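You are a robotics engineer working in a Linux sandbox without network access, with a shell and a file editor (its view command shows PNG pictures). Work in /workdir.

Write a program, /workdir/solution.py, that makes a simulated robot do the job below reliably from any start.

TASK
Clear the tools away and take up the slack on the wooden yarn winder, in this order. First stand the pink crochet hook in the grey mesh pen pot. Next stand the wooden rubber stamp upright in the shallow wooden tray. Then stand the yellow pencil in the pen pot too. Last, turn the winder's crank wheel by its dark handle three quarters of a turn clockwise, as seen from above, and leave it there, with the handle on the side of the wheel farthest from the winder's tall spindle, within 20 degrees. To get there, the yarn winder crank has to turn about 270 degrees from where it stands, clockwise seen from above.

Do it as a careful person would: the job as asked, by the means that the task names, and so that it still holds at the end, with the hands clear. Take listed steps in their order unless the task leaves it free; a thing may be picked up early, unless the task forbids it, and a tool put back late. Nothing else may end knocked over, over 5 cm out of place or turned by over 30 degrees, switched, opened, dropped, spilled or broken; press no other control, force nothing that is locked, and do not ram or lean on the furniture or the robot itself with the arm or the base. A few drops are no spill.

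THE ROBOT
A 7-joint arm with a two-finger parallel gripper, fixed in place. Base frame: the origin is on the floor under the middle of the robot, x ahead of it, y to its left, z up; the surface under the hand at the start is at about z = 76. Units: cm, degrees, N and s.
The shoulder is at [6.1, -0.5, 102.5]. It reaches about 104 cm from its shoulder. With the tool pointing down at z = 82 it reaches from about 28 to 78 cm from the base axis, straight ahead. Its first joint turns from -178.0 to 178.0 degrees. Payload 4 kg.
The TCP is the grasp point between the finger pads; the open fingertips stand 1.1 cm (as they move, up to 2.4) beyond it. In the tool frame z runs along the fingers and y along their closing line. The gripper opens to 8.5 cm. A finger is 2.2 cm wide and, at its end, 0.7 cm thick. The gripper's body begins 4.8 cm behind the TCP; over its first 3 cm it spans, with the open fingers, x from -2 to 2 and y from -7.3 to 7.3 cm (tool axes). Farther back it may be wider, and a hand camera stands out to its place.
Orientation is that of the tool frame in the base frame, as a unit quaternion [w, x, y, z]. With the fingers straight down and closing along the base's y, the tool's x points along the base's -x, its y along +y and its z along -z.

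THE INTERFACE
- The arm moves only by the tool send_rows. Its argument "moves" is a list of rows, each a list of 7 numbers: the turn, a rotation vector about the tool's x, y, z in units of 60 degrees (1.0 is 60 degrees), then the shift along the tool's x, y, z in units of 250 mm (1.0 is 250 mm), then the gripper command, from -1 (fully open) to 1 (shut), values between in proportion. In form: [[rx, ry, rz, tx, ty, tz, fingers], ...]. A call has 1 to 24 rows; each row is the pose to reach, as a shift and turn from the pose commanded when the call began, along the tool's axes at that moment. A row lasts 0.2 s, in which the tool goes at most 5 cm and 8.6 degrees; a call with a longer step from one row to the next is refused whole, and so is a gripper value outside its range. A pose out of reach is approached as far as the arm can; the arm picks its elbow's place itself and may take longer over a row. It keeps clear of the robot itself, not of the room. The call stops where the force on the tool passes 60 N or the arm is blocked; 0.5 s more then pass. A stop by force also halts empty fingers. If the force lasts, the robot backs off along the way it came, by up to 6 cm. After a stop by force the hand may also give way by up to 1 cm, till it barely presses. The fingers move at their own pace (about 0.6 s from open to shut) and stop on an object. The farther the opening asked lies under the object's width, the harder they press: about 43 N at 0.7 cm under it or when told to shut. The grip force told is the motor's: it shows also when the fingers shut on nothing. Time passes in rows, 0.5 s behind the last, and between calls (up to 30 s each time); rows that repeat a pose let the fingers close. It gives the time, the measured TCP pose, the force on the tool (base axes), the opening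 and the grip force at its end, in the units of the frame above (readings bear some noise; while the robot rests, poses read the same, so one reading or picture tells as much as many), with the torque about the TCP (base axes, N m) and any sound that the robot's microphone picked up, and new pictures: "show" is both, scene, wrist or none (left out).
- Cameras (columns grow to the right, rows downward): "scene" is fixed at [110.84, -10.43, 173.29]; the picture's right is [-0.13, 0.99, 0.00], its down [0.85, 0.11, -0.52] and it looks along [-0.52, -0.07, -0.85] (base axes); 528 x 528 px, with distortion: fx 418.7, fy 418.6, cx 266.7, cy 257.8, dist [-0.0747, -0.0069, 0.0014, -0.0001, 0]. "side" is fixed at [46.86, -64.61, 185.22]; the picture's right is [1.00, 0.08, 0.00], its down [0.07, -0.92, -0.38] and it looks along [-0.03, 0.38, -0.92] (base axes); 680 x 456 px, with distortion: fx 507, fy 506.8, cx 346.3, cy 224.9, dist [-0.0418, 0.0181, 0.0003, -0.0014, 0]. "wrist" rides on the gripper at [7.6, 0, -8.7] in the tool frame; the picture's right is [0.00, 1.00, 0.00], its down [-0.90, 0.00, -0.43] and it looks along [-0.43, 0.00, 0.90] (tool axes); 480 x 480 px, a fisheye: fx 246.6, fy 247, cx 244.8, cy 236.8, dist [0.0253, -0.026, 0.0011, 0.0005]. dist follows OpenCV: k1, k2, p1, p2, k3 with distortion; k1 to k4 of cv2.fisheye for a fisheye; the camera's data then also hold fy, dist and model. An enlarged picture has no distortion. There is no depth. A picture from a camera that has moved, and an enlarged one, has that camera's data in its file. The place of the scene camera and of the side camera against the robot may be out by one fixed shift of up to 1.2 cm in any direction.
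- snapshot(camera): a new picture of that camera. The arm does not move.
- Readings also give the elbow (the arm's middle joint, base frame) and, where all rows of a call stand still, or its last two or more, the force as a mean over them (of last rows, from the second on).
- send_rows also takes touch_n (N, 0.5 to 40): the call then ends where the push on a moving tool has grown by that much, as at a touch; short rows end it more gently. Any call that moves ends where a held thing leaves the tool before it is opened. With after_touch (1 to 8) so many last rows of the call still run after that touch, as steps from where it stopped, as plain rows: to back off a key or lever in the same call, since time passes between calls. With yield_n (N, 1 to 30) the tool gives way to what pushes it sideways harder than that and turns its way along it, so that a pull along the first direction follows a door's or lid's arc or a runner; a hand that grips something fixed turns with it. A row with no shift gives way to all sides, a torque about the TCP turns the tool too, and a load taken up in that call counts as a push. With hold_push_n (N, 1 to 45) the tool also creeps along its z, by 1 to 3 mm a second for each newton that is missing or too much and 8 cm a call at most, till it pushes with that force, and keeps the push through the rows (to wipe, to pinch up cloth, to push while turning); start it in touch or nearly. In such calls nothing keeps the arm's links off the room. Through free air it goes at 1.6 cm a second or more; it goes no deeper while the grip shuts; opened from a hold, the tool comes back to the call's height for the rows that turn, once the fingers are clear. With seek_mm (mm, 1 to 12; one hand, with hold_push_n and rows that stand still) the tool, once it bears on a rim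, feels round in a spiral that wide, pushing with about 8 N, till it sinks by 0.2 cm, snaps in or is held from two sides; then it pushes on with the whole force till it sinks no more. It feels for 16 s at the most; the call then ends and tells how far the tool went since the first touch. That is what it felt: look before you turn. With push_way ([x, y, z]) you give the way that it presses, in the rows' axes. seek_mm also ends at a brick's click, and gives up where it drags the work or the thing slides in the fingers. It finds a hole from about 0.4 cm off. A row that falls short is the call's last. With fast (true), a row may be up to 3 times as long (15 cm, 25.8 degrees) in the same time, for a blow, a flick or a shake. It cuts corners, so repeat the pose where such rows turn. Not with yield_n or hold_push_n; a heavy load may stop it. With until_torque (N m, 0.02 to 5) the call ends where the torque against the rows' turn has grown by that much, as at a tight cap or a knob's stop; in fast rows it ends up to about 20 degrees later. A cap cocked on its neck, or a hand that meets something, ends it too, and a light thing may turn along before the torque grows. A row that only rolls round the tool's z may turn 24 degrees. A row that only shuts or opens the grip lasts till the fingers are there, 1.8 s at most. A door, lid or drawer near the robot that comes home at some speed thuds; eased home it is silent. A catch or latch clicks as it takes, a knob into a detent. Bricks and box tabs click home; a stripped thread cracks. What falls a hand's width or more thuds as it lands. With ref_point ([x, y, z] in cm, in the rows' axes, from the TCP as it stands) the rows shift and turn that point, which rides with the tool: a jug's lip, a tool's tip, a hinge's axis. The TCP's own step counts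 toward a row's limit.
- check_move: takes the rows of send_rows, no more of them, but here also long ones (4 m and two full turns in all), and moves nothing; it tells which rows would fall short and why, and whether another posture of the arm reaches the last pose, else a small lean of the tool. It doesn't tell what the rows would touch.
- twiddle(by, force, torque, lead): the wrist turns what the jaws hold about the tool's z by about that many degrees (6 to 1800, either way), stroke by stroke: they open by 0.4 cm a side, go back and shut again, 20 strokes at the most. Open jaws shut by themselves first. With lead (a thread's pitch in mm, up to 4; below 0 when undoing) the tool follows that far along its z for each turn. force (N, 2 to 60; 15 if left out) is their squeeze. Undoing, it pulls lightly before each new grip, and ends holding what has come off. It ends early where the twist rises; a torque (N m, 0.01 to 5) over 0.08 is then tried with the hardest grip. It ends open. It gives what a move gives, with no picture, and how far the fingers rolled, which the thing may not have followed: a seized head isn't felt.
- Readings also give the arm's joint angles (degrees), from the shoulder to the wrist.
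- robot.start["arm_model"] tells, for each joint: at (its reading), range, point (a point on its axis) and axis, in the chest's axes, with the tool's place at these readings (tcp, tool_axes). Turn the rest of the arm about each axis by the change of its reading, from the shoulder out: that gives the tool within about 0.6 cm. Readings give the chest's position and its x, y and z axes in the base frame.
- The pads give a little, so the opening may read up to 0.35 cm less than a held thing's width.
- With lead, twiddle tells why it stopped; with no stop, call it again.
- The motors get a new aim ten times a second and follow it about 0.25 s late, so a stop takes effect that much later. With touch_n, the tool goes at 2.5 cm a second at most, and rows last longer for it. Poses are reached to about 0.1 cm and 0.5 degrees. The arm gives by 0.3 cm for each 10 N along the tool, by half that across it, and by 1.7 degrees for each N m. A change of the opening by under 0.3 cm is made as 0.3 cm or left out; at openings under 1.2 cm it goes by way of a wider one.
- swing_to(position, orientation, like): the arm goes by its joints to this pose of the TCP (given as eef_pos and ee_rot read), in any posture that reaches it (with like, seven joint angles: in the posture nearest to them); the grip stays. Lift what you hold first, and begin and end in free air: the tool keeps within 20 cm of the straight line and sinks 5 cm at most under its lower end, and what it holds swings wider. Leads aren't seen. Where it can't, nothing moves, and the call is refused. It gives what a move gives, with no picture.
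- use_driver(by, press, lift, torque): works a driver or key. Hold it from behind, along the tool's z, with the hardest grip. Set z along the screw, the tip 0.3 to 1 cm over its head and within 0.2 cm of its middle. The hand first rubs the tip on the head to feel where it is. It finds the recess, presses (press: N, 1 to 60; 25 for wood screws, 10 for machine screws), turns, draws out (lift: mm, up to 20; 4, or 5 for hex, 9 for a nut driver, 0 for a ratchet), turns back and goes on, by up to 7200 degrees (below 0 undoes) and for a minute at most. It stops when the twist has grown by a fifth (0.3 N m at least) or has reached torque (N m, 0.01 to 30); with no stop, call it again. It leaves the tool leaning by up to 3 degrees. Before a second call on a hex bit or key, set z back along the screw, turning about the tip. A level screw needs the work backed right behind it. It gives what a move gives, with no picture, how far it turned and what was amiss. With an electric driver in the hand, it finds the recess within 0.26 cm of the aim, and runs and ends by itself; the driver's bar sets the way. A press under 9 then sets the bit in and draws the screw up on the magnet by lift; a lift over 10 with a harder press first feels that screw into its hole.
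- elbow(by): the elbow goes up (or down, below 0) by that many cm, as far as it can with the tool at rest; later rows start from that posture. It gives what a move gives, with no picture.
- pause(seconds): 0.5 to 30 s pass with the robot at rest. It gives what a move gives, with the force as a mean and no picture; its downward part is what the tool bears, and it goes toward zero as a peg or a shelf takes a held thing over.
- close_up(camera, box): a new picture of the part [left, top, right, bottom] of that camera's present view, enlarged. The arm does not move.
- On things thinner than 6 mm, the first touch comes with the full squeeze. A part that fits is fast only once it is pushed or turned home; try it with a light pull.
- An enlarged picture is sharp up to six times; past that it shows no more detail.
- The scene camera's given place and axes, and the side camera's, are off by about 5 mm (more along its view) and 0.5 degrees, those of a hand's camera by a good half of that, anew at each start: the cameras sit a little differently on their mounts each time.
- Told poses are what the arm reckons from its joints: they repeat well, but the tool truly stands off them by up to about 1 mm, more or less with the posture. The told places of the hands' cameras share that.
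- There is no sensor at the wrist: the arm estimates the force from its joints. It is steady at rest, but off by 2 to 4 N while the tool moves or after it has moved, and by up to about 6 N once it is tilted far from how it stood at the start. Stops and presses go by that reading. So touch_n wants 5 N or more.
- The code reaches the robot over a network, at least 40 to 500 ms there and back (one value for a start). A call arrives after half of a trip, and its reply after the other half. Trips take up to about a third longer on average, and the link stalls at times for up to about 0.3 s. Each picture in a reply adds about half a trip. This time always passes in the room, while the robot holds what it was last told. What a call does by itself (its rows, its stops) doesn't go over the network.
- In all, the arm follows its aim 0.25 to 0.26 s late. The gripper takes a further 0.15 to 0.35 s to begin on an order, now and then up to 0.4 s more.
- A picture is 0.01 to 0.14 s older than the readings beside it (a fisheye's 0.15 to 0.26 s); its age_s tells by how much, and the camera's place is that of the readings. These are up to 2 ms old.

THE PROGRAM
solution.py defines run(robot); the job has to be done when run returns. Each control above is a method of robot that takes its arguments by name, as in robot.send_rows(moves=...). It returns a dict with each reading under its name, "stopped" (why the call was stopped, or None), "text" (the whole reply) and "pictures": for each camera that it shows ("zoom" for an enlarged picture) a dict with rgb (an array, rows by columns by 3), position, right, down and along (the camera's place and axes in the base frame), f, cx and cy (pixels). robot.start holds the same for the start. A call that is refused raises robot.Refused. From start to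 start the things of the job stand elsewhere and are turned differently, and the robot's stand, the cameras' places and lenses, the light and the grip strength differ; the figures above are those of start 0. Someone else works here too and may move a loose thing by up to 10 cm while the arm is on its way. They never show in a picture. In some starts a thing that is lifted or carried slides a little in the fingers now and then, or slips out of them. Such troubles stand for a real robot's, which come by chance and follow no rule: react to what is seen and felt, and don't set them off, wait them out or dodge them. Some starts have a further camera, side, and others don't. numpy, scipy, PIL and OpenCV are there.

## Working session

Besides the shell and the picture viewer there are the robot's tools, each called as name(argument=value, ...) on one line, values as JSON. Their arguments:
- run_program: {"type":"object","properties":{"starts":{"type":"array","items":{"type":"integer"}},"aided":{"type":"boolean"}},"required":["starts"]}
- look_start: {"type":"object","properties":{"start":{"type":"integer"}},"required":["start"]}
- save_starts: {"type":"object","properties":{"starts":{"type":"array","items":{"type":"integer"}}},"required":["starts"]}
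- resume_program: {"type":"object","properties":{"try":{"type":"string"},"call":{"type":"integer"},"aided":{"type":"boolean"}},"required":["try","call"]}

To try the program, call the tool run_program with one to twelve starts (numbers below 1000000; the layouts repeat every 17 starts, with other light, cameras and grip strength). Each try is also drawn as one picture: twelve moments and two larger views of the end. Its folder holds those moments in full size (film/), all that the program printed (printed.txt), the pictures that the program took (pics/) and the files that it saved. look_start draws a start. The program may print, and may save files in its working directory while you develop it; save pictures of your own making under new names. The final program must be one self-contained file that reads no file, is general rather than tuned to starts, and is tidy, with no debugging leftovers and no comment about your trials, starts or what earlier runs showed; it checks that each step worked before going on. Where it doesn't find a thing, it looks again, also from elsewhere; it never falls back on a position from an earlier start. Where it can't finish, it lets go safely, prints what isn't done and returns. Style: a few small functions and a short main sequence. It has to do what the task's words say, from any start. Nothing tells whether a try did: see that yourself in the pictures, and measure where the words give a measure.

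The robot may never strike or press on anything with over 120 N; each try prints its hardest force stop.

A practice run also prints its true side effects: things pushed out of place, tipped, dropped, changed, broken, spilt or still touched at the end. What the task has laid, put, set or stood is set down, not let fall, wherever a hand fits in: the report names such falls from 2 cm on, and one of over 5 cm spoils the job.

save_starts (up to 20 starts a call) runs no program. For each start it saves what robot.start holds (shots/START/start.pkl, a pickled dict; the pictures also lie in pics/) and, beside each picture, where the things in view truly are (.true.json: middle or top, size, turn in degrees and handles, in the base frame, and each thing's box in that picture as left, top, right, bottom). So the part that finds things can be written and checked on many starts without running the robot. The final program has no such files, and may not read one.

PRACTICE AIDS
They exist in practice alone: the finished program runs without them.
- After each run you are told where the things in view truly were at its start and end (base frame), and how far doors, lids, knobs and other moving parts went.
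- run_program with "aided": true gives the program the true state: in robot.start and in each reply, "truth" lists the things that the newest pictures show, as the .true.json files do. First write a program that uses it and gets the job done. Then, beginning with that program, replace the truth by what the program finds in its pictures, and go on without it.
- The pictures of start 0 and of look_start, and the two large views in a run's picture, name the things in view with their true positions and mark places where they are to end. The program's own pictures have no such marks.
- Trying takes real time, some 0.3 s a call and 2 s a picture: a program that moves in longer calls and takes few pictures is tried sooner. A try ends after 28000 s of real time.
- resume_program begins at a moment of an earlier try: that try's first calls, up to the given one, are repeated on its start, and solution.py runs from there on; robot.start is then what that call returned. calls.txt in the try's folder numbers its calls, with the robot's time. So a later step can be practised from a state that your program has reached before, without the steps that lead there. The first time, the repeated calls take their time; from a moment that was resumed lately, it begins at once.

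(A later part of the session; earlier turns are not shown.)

run_program(starts=[6,10,12,13,15,16], aided=true)

```text
start 6: the program ran to its end; ended at 354 s after 143 calls; force stops 0; side effects: none; picture: runs/012_start6/film.png
truly, at the start (base frame, cm): crochet hook middle [17.5, -43.8, 76.3], turned -150.0 degrees; pot top [38.8, -29.2, 76.4], turned 145.0 degrees; rubber stamp middle [21.3, -81.8, 79.8], turned -2.0 degrees; wooden tray top [72.1, -44.7, 76.3], turned 32.0 degrees; pencil middle [28.3, -39.3, 76.4], turned -82.0 degrees; yarn winder crank middle [14.5, -72.1, 79.4], turned to 0.0 degrees (shut 0.0, open 360.0); pen pot middle [38.8, -29.2, 80.9], turned 145.0 degrees; index card middle [29.5, -52.5, 76.1], turned -177.0 degrees; ink pad middle [15.0, -56.5, 76.8], turned 180.0 degrees; loose yarn middle [42.9, -65.7, 77.3]; yarn winder spindle middle [26.5, -72.5, 83.0], turned to 0.0 degrees (shut 0.0, open 360.0); wooden tray middle [72.1, -44.7, 77.5], turned 32.0 degrees
truly, at the end (base frame, cm): crochet hook middle [38.1, -30.0, 82.8], turned -125.0 degrees; pot top [38.8, -29.2, 76.4], turned 145.0 degrees; rubber stamp middle [72.4, -46.1, 80.2], turned 45.0 degrees; wooden tray top [72.1, -44.7, 76.3], turned 32.0 degrees; pencil middle [38.7, -31.2, 83.8], turned -131.0 degrees; yarn winder crank middle [14.0, -72.6, 79.4], turned to 263.1 degrees (shut 0.0, open 360.0); yarn winder spindle middle [26.5, -72.5, 83.0], turned to 789.4 degrees (shut 0.0, open 360.0); loose yarn middle [36.1, -66.9, 79.4]; ink pad middle [15.0, -56.5, 76.8], turned 180.0 degrees; index card middle [29.5, -52.5, 76.1], turned -177.0 degrees; box lid middle [37.5, -86.5, 83.1], turned -176.0 degrees; gift box middle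 [37.5, -86.5, 80.1], turned -176.0 degrees; desk lamp middle [29.4, -99.5, 98.8], turned 105.0 degrees; desk lamp switch middle [21.2, -96.9, 78.2], slid to -0.0 (shut 0.0, open 0.2); kitchen scale tare button middle [49.5, -88.9, 77.9], slid to -0.0 (shut 0.0, open 0.2)
truly, parts that move: yarn winder crank turns from 0 (shut) to 360 (open) degrees: 0 at the start, -2 to 263.2 on the way, 263.1 at the end; yarn winder spindle turns from 0 (shut) to 360 (open) degrees: 0 at the start, -6 to 789.5 on the way, 789.4 at the end; desk lamp switch slides from 0 (shut) to 2 (open) mm: -0 at the start, -0 to -0 on the way, -0 at the end; kitchen scale tare button slides from 0 (shut) to 2 (open) mm: -0 at the start, -0 to -0 on the way, -0 at the end; cream second upper arch turns from 0 (shut) to 180 (open) degrees: 168 at the start, 168 to 168 on the way, 168 at the end; cream second lower arch turns from 0 (shut) to 180 (open) degrees: 168 at the start, 168 to 168 on the way, 168 at the end
Done.

start 10: the program ran to its end; ended at 307 s after 133 calls; force stops 0; side effects: none; picture: runs/012_start10/film.png
truly, at the start (base frame, cm): crochet hook middle [33.1, 45.8, 76.3], turned 167.0 degrees; pot top [48.4, 52.2, 76.4], turned -85.0 degrees; rubber stamp middle [62.9, 40.6, 79.8], turned 99.0 degrees; wooden tray top [42.9, 74.4, 76.3], turned -86.0 degrees; pencil middle [35.6, 26.3, 76.4], turned 52.0 degrees; yarn winder crank middle [72.1, 24.5, 79.4], turned to 0.0 degrees (shut 0.0, open 360.0); ink pad middle [56.5, 25.0, 76.8], turned -90.0 degrees
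truly, at the end (base frame, cm): crochet hook middle [48.0, 53.2, 82.8], turned 111.0 degrees; pot top [48.3, 52.2, 76.4], turned -85.0 degrees; rubber stamp middle [42.6, 74.5, 80.2], turned 177.0 degrees; wooden tray top [42.9, 74.4, 76.3], turned -86.0 degrees; pencil middle [49.7, 51.2, 83.6], turned -11.0 degrees; yarn winder crank middle [72.5, 24.1, 79.4], turned to 265.6 degrees (shut 0.0, open 360.0); yarn winder spindle middle [72.5, 36.5, 83.0], turned to 796.8 degrees (shut 0.0, open 360.0); loose yarn middle [66.9, 45.9, 79.4]; ink pad middle [56.5, 25.0, 76.8], turned -90.0 degrees; index card middle [52.5, 39.5, 76.1], turned -87.0 degrees; box lid middle [86.5, 47.5, 83.1], turned -86.0 degrees; gift box middle [86.5, 47.5, 80.1], turned -86.0 degrees; pen pot middle [48.3, 52.2, 80.9], turned -85.0 degrees; desk lamp middle [99.5, 39.4, 98.8], turned -165.0 degrees; desk lamp switch middle [96.9, 31.3, 78.2], slid to -0.0 (shut 0.0, open 0.2); kitchen scale tare button middle [88.9, 59.5, 77.9], slid to -0.0 (shut 0.0, open 0.2)
truly, parts that move: yarn winder crank turns from 0 (shut) to 360 (open) degrees: 0 at the start, -1 to 265.6 on the way, 265.6 at the end; yarn winder spindle turns from 0 (shut) to 360 (open) degrees: 0 at the start, -2.9 to 796.8 on the way, 796.8 at the end; desk lamp switch slides from 0 (shut) to 2 (open) mm: -0 at the start, -0 to -0 on the way, -0 at the end; kitchen scale tare button slides from 0 (shut) to 2 (open) mm: -0 at the start, -0 to -0 on the way, -0 at the end; cream second upper arch turns from 0 (shut) to 180 (open) degrees: 168 at the start, 168 to 168 on the way, 168 at the end; cream second lower arch turns from 0 (shut) to 180 (open) degrees: 168 at the start, 168 to 168 on the way, 168 at the end
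Done.

start 12: the program ran to its end; ended at 376 s after 175 calls; force stops 0; side effects: none; picture: runs/012_start12/film.png
truly, at the start (base frame, cm): crochet hook middle [35.6, 28.4, 76.3], turned -15.0 degrees; pot top [42.4, 40.3, 76.4], turned 20.0 degrees; rubber stamp middle [82.1, 10.2, 79.8], turned 126.0 degrees; wooden tray top [33.7, 69.1, 76.3], turned -36.0 degrees; pencil middle [30.0, 18.0, 76.4], turned -160.0 degrees; yarn winder crank middle [72.1, 4.5, 79.4], turned to 0.0 degrees (shut 0.0, open 360.0); pen pot middle [42.4, 40.3, 80.9], turned 20.0 degrees; index card middle [52.5, 19.5, 76.1], turned -87.0 degrees; loose yarn middle [65.7, 32.9, 77.3]; yarn winder spindle middle [72.5, 16.5, 83.0], turned to 0.0 degrees (shut 0.0, open 360.0); ink pad middle [56.5, 5.0, 76.8], turned -90.0 degrees
truly, at the end (base frame, cm): crochet hook middle [42.3, 41.3, 82.8], turned 116.0 degrees; pot top [42.5, 40.2, 76.4], turned 20.0 degrees; rubber stamp middle [33.8, 69.2, 80.2], turned -176.0 degrees; wooden tray top [33.7, 69.1, 76.3], turned -36.0 degrees; pencil middle [41.0, 41.3, 83.6], turned -72.0 degrees; yarn winder crank middle [72.5, 4.1, 79.4], turned to 268.4 degrees (shut 0.0, open 360.0); yarn winder spindle middle [72.5, 16.5, 83.0], turned to 805.3 degrees (shut 0.0, open 360.0); loose yarn middle [67.0, 25.8, 79.4]; ink pad middle [56.5, 5.0, 76.8], turned -90.0 degrees; index card middle [52.5, 19.5, 76.1], turned -87.0 degrees; box lid middle [86.5, 27.5, 83.1], turned -86.0 degrees; gift box middle [86.5, 27.5, 80.1], turned -86.0 degrees; desk lamp middle [99.5, 19.4, 98.8], turned -165.0 degrees; desk lamp switch middle [96.9, 11.2, 78.2], slid to -0.0 (shut 0.0, open 0.2); pen pot middle [42.5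, 40.2, 80.9], turned 20.0 degrees; kitchen scale tare button middle [88.9, 39.5, 77.9], slid to -0.0 (shut 0.0, open 0.2)
truly, parts that move: yarn winder crank turns from 0 (shut) to 360 (open) degrees: 0 at the start, 0 to 268.4 on the way, 268.4 at the end; yarn winder spindle turns from 0 (shut) to 360 (open) degrees: 0 at the start, 0 to 805.3 on the way, 805.3 at the end; kitchen scale tare button slides from 0 (shut) to 2 (open) mm: -0 at the start, -0 to -0 on the way, -0 at the end; desk lamp switch slides from 0 (shut) to 2 (open) mm: -0 at the start, -0 to -0 on the way, -0 at the end; cream second upper arch turns from 0 (shut) to 180 (open) degrees: 168 at the start, 168 to 168 on the way, 168 at the end; cream second lower arch turns from 0 (shut) to 180 (open) degrees: 168 at the start, 168 to 168 on the way, 168 at the end
the pencil slipped out
Done.

start 13: the program ran to its end; ended at 415 s after 174 calls; force stops 0; side effects: none; picture: runs/012_start13/film.png
truly, at the start (base frame, cm): crochet hook middle [43.7, 16.2, 76.3], turned -145.0 degrees; pot top [51.9, 45.7, 76.4], turned -55.0 degrees; rubber stamp middle [68.4, 18.1, 79.9], turned 157.0 degrees; wooden tray top [45.0, 70.1, 76.3], turned -52.0 degrees; pencil middle [48.3, 24.8, 76.4], turned -176.0 degrees; yarn winder crank middle [77.1, -0.5, 79.4], turned to 0.0 degrees (shut 0.0, open 360.0); ink pad middle [61.5, 0.0, 76.8], turned -90.0 degrees; index card middle [57.5, 14.5, 76.1], turned -87.0 degrees; yarn winder spindle middle [77.5, 11.5, 83.0], turned to 0.0 degrees (shut 0.0, open 360.0); loose yarn middle [70.7, 28.0, 77.3]
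truly, at the end (base frame, cm): crochet hook middle [51.6, 47.6, 83.2], turned -74.0 degrees; pot top [51.9, 45.6, 76.4], turned -55.0 degrees; rubber stamp middle [44.6, 70.0, 80.2], turned -97.0 degrees; wooden tray top [45.0, 70.1, 76.3], turned -52.0 degrees; pencil middle [53.3, 44.8, 83.5], turned 165.0 degrees; yarn winder crank middle [77.5, -0.9, 79.4], turned to 268.0 degrees (shut 0.0, open 360.0); yarn winder spindle middle [77.5, 11.5, 83.0], turned to 804.1 degrees (shut 0.0, open 360.0); loose yarn middle [72.0, 20.8, 79.4]; ink pad middle [61.5, 0.0, 76.8], turned -90.0 degrees; index card middle [57.5, 14.5, 76.1], turned -87.0 degrees; box lid middle [91.5, 22.5, 83.1], turned -86.0 degrees; gift box middle [91.5, 22.5, 80.1], turned -86.0 degrees; desk lamp middle [104.5, 14.4, 98.8], turned -165.0 degrees; desk lamp switch middle [101.9, 6.3, 78.2], slid to -0.0 (shut 0.0, open 0.2); kitchen scale tare button middle [93.9, 34.5, 77.9], slid to -0.0 (shut 0.0, open 0.2)
truly, parts that move: yarn winder crank turns from 0 (shut) to 360 (open) degrees: 0 at the start, 0 to 268 on the way, 268 at the end; yarn winder spindle turns from 0 (shut) to 360 (open) degrees: 0 at the start, 0 to 804.1 on the way, 804.1 at the end; desk lamp switch slides from 0 (shut) to 2 (open) mm: -0 at the start, -0 to -0 on the way, -0 at the end; kitchen scale tare button slides from 0 (shut) to 2 (open) mm: -0 at the start, -0 to -0 on the way, -0 at the end; cream second upper arch turns from 0 (shut) to 180 (open) degrees: 168 at the start, 168 to 168 on the way, 168 at the end; cream second lower arch turns from 0 (shut) to 180 (open) degrees: 168 at the start, 168 to 168 on the way, 168 at the end
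the rubber stamp slipped out
Done.

start 15: the program ran to its end; ended at 354 s after 156 calls; force stops 0; side effects: none; picture: runs/012_start15/film.png
truly, at the start (base frame, cm): crochet hook middle [26.2, 30.6, 76.3], turned -124.0 degrees; pot top [37.2, 44.6, 76.4], turned -171.0 degrees; rubber stamp middle [54.9, 42.9, 79.8], turned 21.0 degrees; wooden tray top [35.5, 70.8, 76.3], turned 127.0 degrees; pencil middle [36.0, 16.2, 76.4], turned 69.0 degrees; yarn winder crank middle [72.1, 14.5, 79.4], turned to 0.0 degrees (shut 0.0, open 360.0); pen pot middle [37.2, 44.6, 80.9], turned -171.0 degrees; index card middle [52.5, 29.5, 76.1], turned -87.0 degrees; wooden tray middle [35.5, 70.8, 77.5], turned 127.0 degrees
truly, at the end (base frame, cm): crochet hook middle [36.6, 45.3, 82.5], turned -49.0 degrees; pot top [37.1, 44.6, 76.4], turned -171.0 degrees; rubber stamp middle [35.5, 71.3, 80.2], turned 141.0 degrees; wooden tray top [35.5, 70.8, 76.3], turned 127.0 degrees; pencil middle [38.6, 43.6, 83.6], turned -7.0 degrees; yarn winder crank middle [72.6, 14.1, 79.4], turned to 263.1 degrees (shut 0.0, open 360.0); yarn winder spindle middle [72.5, 26.5, 83.0], turned to 789.2 degrees (shut 0.0, open 360.0); loose yarn middle [66.9, 35.9, 79.3]; ink pad middle [56.5, 15.0, 76.8], turned -90.0 degrees; index card middle [52.5, 29.5, 76.1], turned -87.0 degrees; box lid middle [86.5, 37.5, 83.1], turned -86.0 degrees; gift box middle [86.5, 37.5, 80.1], turned -86.0 degrees; desk lamp middle [99.5, 29.4, 98.8], turned -165.0 degrees; desk lamp switch middle [96.9, 21.2, 78.2], slid to -0.0 (shut 0.0, open 0.2); kitchen scale tare button middle [88.9, 49.5, 77.9], slid to -0.0 (shut 0.0, open 0.2); pen pot middle [37.1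, 44.6, 80.9], turned -171.0 degrees
truly, parts that move: yarn winder crank turns from 0 (shut) to 360 (open) degrees: 0 at the start, 0 to 263.1 on the way, 263.1 at the end; yarn winder spindle turns from 0 (shut) to 360 (open) degrees: 0 at the start, 0 to 789.3 on the way, 789.2 at the end; desk lamp switch slides from 0 (shut) to 2 (open) mm: -0 at the start, -0 to -0 on the way, -0 at the end; kitchen scale tare button slides from 0 (shut) to 2 (open) mm: -0 at the start, -0 to -0 on the way, -0 at the end; cream second upper arch turns from 0 (shut) to 180 (open) degrees: 168 at the start, 168 to 168 on the way, 168 at the end; cream second lower arch turns from 0 (shut) to 180 (open) degrees: 168 at the start, 168 to 168 on the way, 168 at the end
Done.

start 16: the program ran to its end; ended at 296 s after 133 calls; force stops 0; side effects: none; picture: runs/012_start16/film.png
truly, at the start (base frame, cm): crochet hook middle [40.9, 23.9, 76.3], turned -94.0 degrees; pot top [56.8, 45.8, 76.4], turned 150.0 degrees; rubber stamp middle [66.7, 15.7, 79.8], turned -97.0 degrees; wooden tray top [41.8, 69.2, 76.3], turned -22.0 degrees; pencil middle [41.7, 0.0, 76.4], turned 20.0 degrees; yarn winder crank middle [77.1, -0.5, 79.4], turned to 0.0 degrees (shut 0.0, open 360.0); index card middle [57.5, 14.5, 76.1], turned -87.0 degrees; pen pot middle [56.8, 45.8, 80.9], turned 150.0 degrees; loose yarn middle [70.7, 27.9, 77.3]; ink pad middle [61.5, 0.0, 76.8], turned -90.0 degrees
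truly, at the end (base frame, cm): crochet hook middle [56.7, 46.7, 82.5], turned -91.0 degrees; pot top [56.8, 45.8, 76.4], turned 150.0 degrees; rubber stamp middle [42.1, 69.3, 80.2], turned -81.0 degrees; wooden tray top [41.8, 69.2, 76.3], turned -22.0 degrees; pencil middle [57.9, 47.4, 83.7], turned 94.0 degrees; yarn winder crank middle [77.5, -0.9, 79.4], turned to 272.0 degrees (shut 0.0, open 360.0); yarn winder spindle middle [77.5, 11.5, 83.0], turned to 816.0 degrees (shut 0.0, open 360.0); loose yarn middle [72.0, 20.8, 79.4]; ink pad middle [61.5, 0.0, 76.8], turned -90.0 degrees; index card middle [57.5, 14.5, 76.1], turned -87.0 degrees; box lid middle [91.5, 22.5, 83.1], turned -86.0 degrees; gift box middle [91.5, 22.5, 80.1], turned -86.0 degrees; desk lamp middle [104.5, 14.4, 98.8], turned -165.0 degrees; desk lamp switch middle [101.9, 6.2, 78.2], slid to -0.0 (shut 0.0, open 0.2); kitchen scale tare button middle [93.9, 34.5, 77.9], slid to -0.0 (shut 0.0, open 0.2)
truly, parts that move: yarn winder crank turns from 0 (shut) to 360 (open) degrees: 0 at the start, -5.8 to 272 on the way, 272 at the end; yarn winder spindle turns from 0 (shut) to 360 (open) degrees: 0 at the start, -17.3 to 816 on the way, 816 at the end; desk lamp switch slides from 0 (shut) to 2 (open) mm: -0 at the start, -0 to -0 on the way, -0 at the end; kitchen scale tare button slides from 0 (shut) to 2 (open) mm: -0 at the start, -0 to -0 on the way, -0 at the end; cream second upper arch turns from 0 (shut) to 180 (open) degrees: 168 at the start, 168 to 168 on the way, 168 at the end; cream second lower arch turns from 0 (shut) to 180 (open) degrees: 168 at the start, 168 to 168 on the way, 168 at the end
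the arm fell short
Done.
```

```bash
cd /workdir; python3 dev/summ.py 012 | cut -c1-700; grep -h -E "find_tumbled|track pen pot" runs/012_*/log.txt | awk '{printf "%s %s %s; ", $1=="track"?"":$0, $4, $6}' | cut -c1-900
```

```text
== runs/012_start10
18:grip 0.59 18.7N 21:hand[-0.  -0.1 -0. ] 70 [87.7, 102.2] 29:MOVED crochet hook [48.0, 53.3, 83.6] -> [48.1 53.2 82.8] 111.0 55 DOWN
 51:grip 2.85 19.9N 52:hand[-0.  -0.2  0.2] 4 [79.1, 87.1] DOWN
 60:see rubber stamp 0.48 err[ 0.2  -0.16] 76:grip 0.74 20.2N 79:hand[ 0.5 -0.2  0.2] 30 [79.2, 84.8] 88:MOVED pencil [49.1, 50.5, 84.6] -> [49.7 51.2 83.6] -11.0 55 DOWN
 105:grip 1.91 20.1N crank -1.0 crank 70.3 crank 70.8 116:grip 1.91 19.6N crank 71.0 crank 164.1 crank 164.4 127:grip 1.87 4.2N crank 164.7 crank 265.5 crank 265.6 note Done.
== runs/012_start12
19:grip 0.6 33.6N 22:hand[-0.1  0.1 -0. ] 44 [79.3, 88.6] 31:MOVED crochet hook [41.9, 41.4, 83.6] -> [42.3 41.3 82.8] 116.0 54 DOWN
 52:grip 2.83 34.4N 53:hand[-0.   0.1 -0. ] 1 [79.4, 87.1] DOWN
 62:see rubber stamp 0.49 err[-0.25  0.16] 79:grip 0.76 34.9N 82:hand[-0.3  0.  -0.1] 32 [79.6, 86.8] 83:grip 0.0 26.1N 83:STOP z91.2 stopped in row 10: the held thing left the tool; the commanded pose is 83:hand[1.2 4.4 8.4] 36 [75.8, 76.9] note the pencil slipped out 98:grip 0.65 34.5N 101:hand[-0.3  0.1 -0.1] 72 [88.1, 104.6] 109:MOVED pencil [40.6, 41.4, 84.5] -> [41. 41.3 83.6] -72.0 62 DOWN
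 125:grip 1.88 18.6N crank 2.3 crank 74.3 crank 74.6 136:grip 1.88 17.7N crank 74.2 crank 159.6 crank 159.8 147:grip 1.84 17.8N crank 158.6 crank 204.1 crank 204.2 158:grip 1.88 18.1N crank 202.3 crank 259.1 crank 259.3 169:grip 1.88 18.0N crank 267.6 crank 268.4 note Done.
== runs/012_start13
20:grip 0.59 32.6N 23:hand[-0.4  0.1  0.3] 77 [87.5, 102.5] 30:hand[-0.1  0.  -0.1] 70 [76.2, 90.7] 31:MOVED crochet hook [51.8, 47.2, 83.5] -> [51.6 47.6 83.2] -74.0 65 DOWN
 52:grip 2.85 33.3N 52:MOVED rubber stamp [68.4, 18.1, 79.9] -> [68.6 18.4 79.9] 157.0 3 53:grip 0.0 24.6N 53:STOP z86.3 stopped in row 23: the held thing left the tool; the commanded pose is 53:hand[-2.7  1.2  1.8] 0 [76.4, 84.0] note the rubber stamp slipped out 60:see rubber stamp 0.46 err[-0.22  0.33] 72:grip 2.73 33.4N 72:MOVED rubber stamp [45.4, 69.0, 80.2] -> [45.1 69.1 80.3] -103.0 5 73:hand[-0.2  0.2 -0.6] 4 [79.6, 87.5] 75:MOVED rubber stamp [44.3, 70.1, 80.3] -> [44.6 70. 80.2] -97.0 0 DOWN
 81:see rubber stamp 0.45 err[-0.3   0.32] 97:grip 0.68 33.4N 100:hand[-0.   0.2 -0. ] 71 [87.9, 104.4] 108:MOVED pencil [52.8, 43.7, 84.5] -> [53.3 44.8 83.5] 165.0 59 DOWN
 124:grip 1.89 21.1N crank 7.2 crank 75.0 135:grip 1.92 21.5N crank 73.8 136:grip 1.83 17.5N crank 158.6 146:grip 1.89 20.7N crank 151.0 crank 203.8 crank 203.9 157:grip 1.92 20.4N crank 200.7 crank 256.8 168:grip 1.92 20.4N crank 256.7 crank 268.0 note Done.
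== runs/012_start15
19:grip 0.59 34.8N 22:hand[0.4 0.1 0.1] 25 [86.1, 89.0] 31:MOVED crochet hook [37.3, 44.7, 83.8] -> [36.5 45. 82.6] -44.0 62 DOWN
 52:grip 2.77 36.7N 52:MOVED rubber stamp [54.9, 42.9, 79.8] -> [54.8 43.3 79.9] 21.0 4 53:hand[0.2 0.  0. ] 4 [79.4, 87.1] DOWN
 77:grip 0.74 37.0N 80:hand[0.3 0.2 0.2] 34 [79.4, 85.4] 89:MOVED pencil [37.6, 43.1, 84.6] -> [38.6 43.6 83.6] -7.0 59 DOWN
 106:grip 1.91 19.2N crank 0.8 crank 76.3 crank 76.6 117:grip 1.83 19.0N crank 75.5 crank 159.6 crank 160.1 128:grip 1.87 19.5N crank 159.7 crank 204.3 crank 204.5 139:grip 1.91 18.8N crank 203.7 crank 257.9 crank 258.3 150:grip 1.83 18.6N crank 258.4 crank 263.1 note Done.
== runs/012_start16
19:grip 0.61 22.9N 22:hand[-0.  -0.1  0.1] 70 [87.6, 102.1] 30:MOVED crochet hook [57.0, 46.2, 83.4] -> [56.9 46.7 82.5] -83.0 54 DOWN
 52:grip 2.85 23.9N 53:hand[-0.1 -0.1 -0. ] 1 [79.5, 87.2] DOWN
 78:grip 0.7 23.7N 81:hand[-0.1 -0.2 -0. ] 80 [88.0, 105.1] 89:MOVED pencil [57.2, 45.9, 84.9] -> [57.9 47.4 83.7] 94.0 63 DOWN
 105:grip 1.92 18.7N crank -5.8 106:grip 1.79 17.9N 106:F14 crank 76.4 crank 76.3 crank 77.6 note the arm fell short 116:grip 1.82 19.4N crank 82.0 crank 186.2 crank 186.7 127:grip 1.89 18.9N crank 191.0 crank 272.0 note Done.
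== runs/012_start6
18:grip 0.61 28.5N 21:hand[-0.6 -0.1 -0.2] 71 [88.0, 102.7] 29:MOVED crochet hook [38.5, -29.8, 83.6] -> [ 38.1 -30. 82.8] -125.0 56 DOWN
 51:grip 2.75 30.2N 52:hand[-0.2  0.3 -0.2] 9 [79.0, 87.4] 54:MOVED rubber stamp [72.3, -45.4, 80.5] -> [ 72.4 -46.1 80.2] 45.0 0 DOWN
 66:see pencil 0.62 err[ 0.39 -1.06] 76:grip 0.68 29.4N 79:hand[ 0.2 -0.2  0. ] 71 [87.6, 104.1] 87:MOVED pencil [39.2, -30.6, 84.6] -> [ 38.7 -31.2 83.8] -131.0 57 DOWN
 104:grip 1.92 17.9N crank -2.0 crank 70.5 crank 70.6 115:grip 1.92 17.5N crank 71.3 crank 169.6 crank 169.7 126:grip 1.92 18.0N crank 171.0 crank 259.5 crank 259.7 137:grip 1.84 18.2N crank 259.3 crank 263.2 crank 263.1 note Done.
 0.80 0.4;  0.72 0.0;  0.66 0.3;  0.68 0.1;  0.81 0.2;  0.78 0.0;  0.51 0.3;  0.59 0.1;  0.80 0.4;  0.73 0.0;      find_tumbled 0.46 [45.18 69.33 79.88] yaw -103 z [-0.02 -0.02  1.  ] err [-0.22  0.33] (12.6s) 69.33 yaw;  0.77 0.9;  0.73 0.1;  0.55 0.6;  0.58 0.2;  0.72 0.3;  0.68 0.1;  0.84 0.7;  0.78 0.1;  0.60 0.6;  0.68 0.1;  0.83 0.7;  0.76 0.1;  0.51 0.5;  0.62 0.1; 
```

```bash
cd /workdir; grep -B12 -A1 "fell short" runs/012_start16/log.txt | grep -v snapshot | cut -c1-170; grep -B3 -A3 "held thing left" runs/012_start13/log.txt | cut -c1-170
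```

```text
101 send_ 232.4 [71.76, 6.74, 102.37] F [-0.3, -1.3, 0.6] w 4.48 0.0 q [5, 44, -3, 45, 2, 81, -1]  
102 send_ 234.1 [74.23, -1.07, 92.6] F [-0.9, 0.4, 0.7] w 4.48 0.0 q [-8, 53, -12, 47, 3, 73, 40]  
103 send_ 235.0 [74.22, -1.23, 88.56] F [-1.1, 0.4, 1.3] w 4.48 0.1 q [-9, 54, -12, 51, 4, 67, 40]  
104 send_ 237.2 [74.3, -1.1, 84.62] F [0.6, -0.5, 1.3] w 4.48 0.0 q [-9, 57, -12, 54, 4, 62, 41]  
105 send_ 238.7 [74.02, -0.96, 84.62] F [-3.1, 1.2, 2.9] w 1.92 18.7 q [-9, 56, -12, 54, 4, 62, 41]  
      crank -5.8
106 send_ 242.8 [77.78, 3.77, 84.57] F [-5.9, 13.1, 0.6] w 1.79 17.9 q [-4, 62, -11, 42, 3, 68, 37]  
      crank 76.4
107 send_ 244.6 [77.78, 3.79, 84.56] F [-0.7, 0.9, -0.2] w 4.51 0.1 q [-3, 62, -11, 42, 3, 68, 37]  
      crank 76.3
108 send_ 246.1 [78.02, 1.18, 92.54] F [-1.1, -1.0, -0.4] w 4.48 0.1 q [-4, 60, -11, 31, 3, 81, 39]  
      crank 77.6
     note the arm fell short 
109 send_ 247.7 [71.85, 6.94, 102.35] F [-0.4, 0.2, 0.1] w 4.48 0.1 q [5, 44, -3, 45, 2, 81, -1]  
51 send_ 125.3 [68.51, 18.47, 82.82] F [-0.7, -1.7, 0.3] w 4.99 0.1 q [39, 52, 18, 76, 19, 44, -82]  
52 send_ 127.0 [68.46, 18.48, 82.92] F [-0.3, -1.7, 2.9] w 2.85 33.3 q [39, 52, 18, 76, 19, 44, -82]  
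      MOVED rubber stamp [68.4, 18.1, 79.9] -> [68.6 18.4 79.9] 157.0 3
53 send_ 132.7 [44.45, 70.14, 86.27] F [1.3, 0.3, 1.9] w 0.0 24.6 q [46, 62, -31, 51, 24, 43, 11] stopped in row 23: the held thing left the tool; the commanded pose is n
      inhand rubber stamp [-2.72  1.17  1.85] 0 [76.4, 84.0]
     note the rubber stamp slipped out 
54 send_ 134.4 [44.47, 70.13, 86.28] F [1.4, 0.3, 1.9] w 2.48 0.2 q [46, 62, -31, 51, 24, 43, 11]  
```

```bash
cd /workdir && ls && wc -l dev/*.py && cat dev/build.sh && cat dev/base.py
```

```text
dev
dev_v1
dev_v2
pics
runs
shots
solution.py
start0
   189 dev/base.py
    36 dev/cam.py
    28 dev/colstat.py
    83 dev/debug.py
    61 dev/exp1.py
    12 dev/featview.py
   906 dev/final.py
   440 dev/job.py
     1 dev/lib.py
    30 dev/m_arm.py
    10 dev/mont.py
    11 dev/pk.py
    12 dev/runpics.py
   277 dev/see.py
    27 dev/summ.py
    13 dev/t1.py
    15 dev/t2.py
    29 dev/t_drop.py
    21 dev/t_edge.py
    36 dev/t_held.py
    49 dev/t_plan.py
    22 dev/t_pot.py
    20 dev/t_see.py
    10 dev/t_tum.py
    14 dev/truth.py
  2352 total
#!/bin/bash
cd /workdir; cat dev/base.py dev/see.py dev/job.py > dev/final.py
if [ "$1" = final ]; then cp dev/final.py solution.py; else cat dev/final.py dev/debug.py > solution.py; fi
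python3 -c "import solution"
"""Stands the crochet hook and the pencil in the pen pot and the stamp in the tray, then turns the winder's crank.

Lengths are in cm and angles in degrees; a pose is a 4 x 4 matrix in the base frame.
"""
import collections
import contextlib
import heapq
import itertools

import cv2
import numpy as np
from scipy.interpolate import RegularGridInterpolator, interp1d
from scipy.ndimage import map_coordinates, maximum_filter
from scipy.optimize import minimize
from scipy.spatial import ConvexHull, cKDTree
from scipy.spatial.transform import Rotation, Slerp

TABLE = 76.0
FULL_OPENING = 8.5
LIFT = 12.0
CRANK = 3.6


class Trouble(Exception):
    """A step did not work out."""


# ---------------------------------------------------------------- geometry

def shift(x=0.0, y=0.0, z=0.0):
    pose = np.eye(4)
    pose[:3, 3] = x, y, z
    return pose


def turn(axes, *angles):
    pose = np.eye(4)
    pose[:3, :3] = Rotation.from_euler(axes, angles, degrees=True).as_matrix().reshape(3, 3)
    return pose


def about(pose, rotation):
    """The pose turned about its own origin."""
    return shift(*pose[:3, 3]) @ rotation @ shift(*-pose[:3, 3]) @ pose


def apply(pose, points):
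    return np.asarray(points, float) @ pose[:3, :3].T + pose[:3, 3]


def azimuth(vector):
    return np.degrees(np.arctan2(vector[1], vector[0]))


def wrap(angle):
    return (angle + 180) % 360 - 180


def ramp(values, none, full):
    return np.clip((values - none) / (full - none), 0, 1)


def hand_pose(point, heading, lean, roll=0, at=(0, 0, 0)):
    """The hand with its spot `at` on `point`, its camera towards `heading` and its fingers leaning that way."""
    return shift(*point) @ turn("ZYX", heading, -lean, 180 + roll) @ shift(*-np.array(at, float))


def bearings(pose, at, twist):
    """A hand pose as azimuth, radius and height of its spot `at`, its twist (the turn nearest `twist`) and its tilt."""
    point = apply(pose, at)
    axes = (turn("Z", -azimuth(point)) @ pose)[:3, :3]
    tilt = Rotation.align_vectors([axes[:, 2]], [[0, 0, -1]])[0]
    twist += wrap(azimuth(tilt.inv().apply(axes[:, 0])) - twist)
    return np.array([azimuth(point), np.hypot(*point[:2]), point[2], twist, *tilt.as_rotvec()])


def from_bearings(at, yaw, radius, height, twist, *tilt):
    pose = shift(radius, 0, height)
    pose[:3, :3] = Rotation.from_rotvec(tilt).as_matrix()
    return turn("Z", yaw) @ pose @ hand_pose((0, 0, 0), twist, 0, at=at)


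def box(x, y, z, step=0.5):
    """Points on the faces of a box with the given spans."""
    grid = np.meshgrid(*[np.linspace(a, b, int((b - a) / step) + 2) for a, b in (x, y, z)], indexing="ij")
    points = np.stack(grid, -1)
    return np.vstack([np.take(points, [0, -1], axis).reshape(-1, 3) for axis in range(3)])


def lathe(profile, x=0.0, y=0.0, step=0.5):
    """Points on an upright round shape with the given (radius, height) profile."""
    rings = np.vstack([np.linspace(a, b, int(np.hypot(*np.subtract(b, a)) / step) + 2)
                       for a, b in zip(profile, profile[1:])])
    around = np.linspace(0, 2 * np.pi, max(12, int(2 * np.pi * rings[:, 0].max() / step)), endpoint=False)
    return np.vstack([np.c_[x + r * np.cos(around), y + r * np.sin(around), 0 * around + z] for r, z in rings])


def gripper_parts(opening):
    """The convex parts of the gripper in the tool frame: pads, links, knuckles and palm."""
    pad = opening / 2
    finger = [box((-1.1, 1.1), (pad, pad + 0.75), (-1.4, 2.4)), box((-0.9, 0.9), (pad, pad + 1.5), (-1.4, 1), 1),
              box((-1.4, 1.4), (pad, pad + 3), (-4.5, -1.4), 1), box((-2, 2), (2, pad / 2 + 5.4), (-9, -4.5), 1)]
    return finger + [part * [1, -1, 1] for part in finger] + [lathe([(0, -4.8), (2, -4.8), (3.8, -9.8)], step=1.5)]


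def hand_points(opening):
    """The outline of the gripper, its cameras and the wrist in the tool frame."""
    return np.vstack(gripper_parts(opening) + [box((-5.3, 9.7), (-1.7, 1.7), (-12, -8), 1),
                                               box((0, 7.7), (-4.5, 4.5), (-16.5, -13), 1.5),
                                               lathe([(3.8, -9.8), (3.8, -24), (6, -27), (6, -35)], step=1.5)])


# ---------------------------------------------------------------- the arm

class Arm:
    def __init__(self, robot):
        self.robot, self.now, self.opening = robot, robot.start, FULL_OPENING
        model = robot.start["arm_model"]
        joints = np.array(model["point"] + [model["tcp"]]) + robot.start["chest position"]
        self.shoulder = np.append(joints[0, :2], joints[1, 2])
        self.links = np.linalg.norm(np.diff(joints[[1, 3, 5, 7]], axis=0), axis=1)
        self.limits = np.array(model["range"])
        self.limits[4], self.limits[5, 0] = (-110, 110), 0

    @property
    def pose(self):
        pose = shift(*self.now["eef_pos"])
        pose[:3, :3] = Rotation.from_quat(self.now["ee_rot"], scalar_first=True).as_matrix()
        return pose

    def postures(self, poses):
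        """Joint angles [posture, pose, joint] for several places of the elbow, with the wrist bent downward."""
        upper, fore, hand = self.links
        wrist = poses[:, :3, 3] - hand * poses[:, :3, 2] - self.shoulder
        span = np.linalg.norm(wrist, axis=1)
        bend = np.arccos(np.clip((span ** 2 - upper ** 2 - fore ** 2) / (2 * upper * fore), -1, 1))
        pitch = np.arccos(wrist[:, 2] / span) - np.arctan2(fore * np.sin(bend), upper + fore * np.cos(bend))
        upright = Rotation.from_euler("ZY", np.c_[np.arctan2(wrist[:, 1], wrist[:, 0]), pitch])
        tool = Rotation.from_matrix(poses[:, :3, :3]) * Rotation.from_euler("Z", np.pi)
        found = []
        for swivel in np.radians([0.1, 15, -15, 30, -30]):
            arm = Rotation.from_rotvec(swivel * wrist / span[:, None]) * upright
            root = arm.as_euler("ZYZ", degrees=True) * [1, 1, -1]
            root = np.where(np.abs(root[:, 2:]) > 110, root * [1, -1, 1] + [180, 0, 180], root)
            end = ((arm * Rotation.from_euler("Y", bend[:, None])).inv() * tool).as_euler("ZYZ", degrees=True)
            found.append(wrap(np.c_[root, np.degrees(bend), end * [-1, 1, -1]]))
        return np.array(found)

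    def ease(self, paths):
        """For each path of poses, the joint angles to begin it with and its strain: near 0 if easy, 2 at a limit."""
        joints = self.postures(paths.reshape(-1, 4, 4)).reshape(-1, *paths.shape[:2], 7)
        room = np.minimum(joints - self.limits[:, 0], self.limits[:, 1] - joints).min(axis=(2, 3))
        jump = np.abs(np.diff(joints, axis=2, prepend=joints[:, :, :1])).max(axis=(2, 3))
        travel = np.abs(joints[:, :, 0] - self.now["joint angles"]).max(axis=2)
        strain = np.exp((10 - room) / 8) + (jump / 60) ** 4 + (travel + np.abs(joints[:, :, 0, 2])) / 1000
        strain += 10 * (room < 3)
        return joints[strain.argmin(axis=0), np.arange(len(paths)), 0], strain.min(axis=0)

    def move(self, *poses, pace=3.5, **options):
        """Goes through the poses at `pace` cm a row; tells why it stopped early, if it did."""
        poses = np.array([self.pose, *poses])
        points, turns = poses[:, :3, 3], Rotation.from_matrix(poses[:, :3, :3])
        effort = np.maximum(np.linalg.norm(np.diff(points, axis=0), axis=1) / pace,
                            np.degrees((turns[:-1].inv() * turns[1:]).magnitude()) / 7)
        times = np.append(0, np.cumsum(effort + 1e-6))
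        ticks = np.linspace(0, times[-1], int(times[-1]) + 2)[1:]
        for some in np.array_split(ticks, np.ceil(len(ticks) / 24)):
            back, aims = np.linalg.inv(self.pose), interp1d(times, points, axis=0)(some)
            twists = Rotation.from_matrix(back[:3, :3]) * Slerp(times, turns)(some)
            rows = np.c_[twists.as_rotvec(degrees=True) / 60, apply(back, aims) / 25,
                         np.full(len(some), 1 - 2 * self.opening / FULL_OPENING)]
            self.now = self.robot.send_rows(moves=rows.tolist(), **options)
            if self.now["stopped"]:
                return self.now["stopped"]
            askew = (twists[-1].inv() * Rotation.from_matrix((back @ self.pose)[:3, :3])).magnitude()
            if np.linalg.norm(aims[-1] - self.now["eef_pos"]) > 1.2 or askew > 0.06:
                return "the arm fell short"
        return None

    def swing(self, goal, joints):
        turned = Rotation.from_matrix(goal[:3, :3]).as_quat(scalar_first=True)
        self.now = self.robot.swing_to(position=goal[:3, 3].tolist(), orientation=turned.tolist(),
                                       like=joints.tolist())
        return self.now["stopped"]

    def grip(self, opening):
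        self.opening = opening
        self.now = self.robot.send_rows(moves=[[0] * 6 + [1 - 2 * opening / FULL_OPENING]] * 2)
        return self.now["grip_width"]
```

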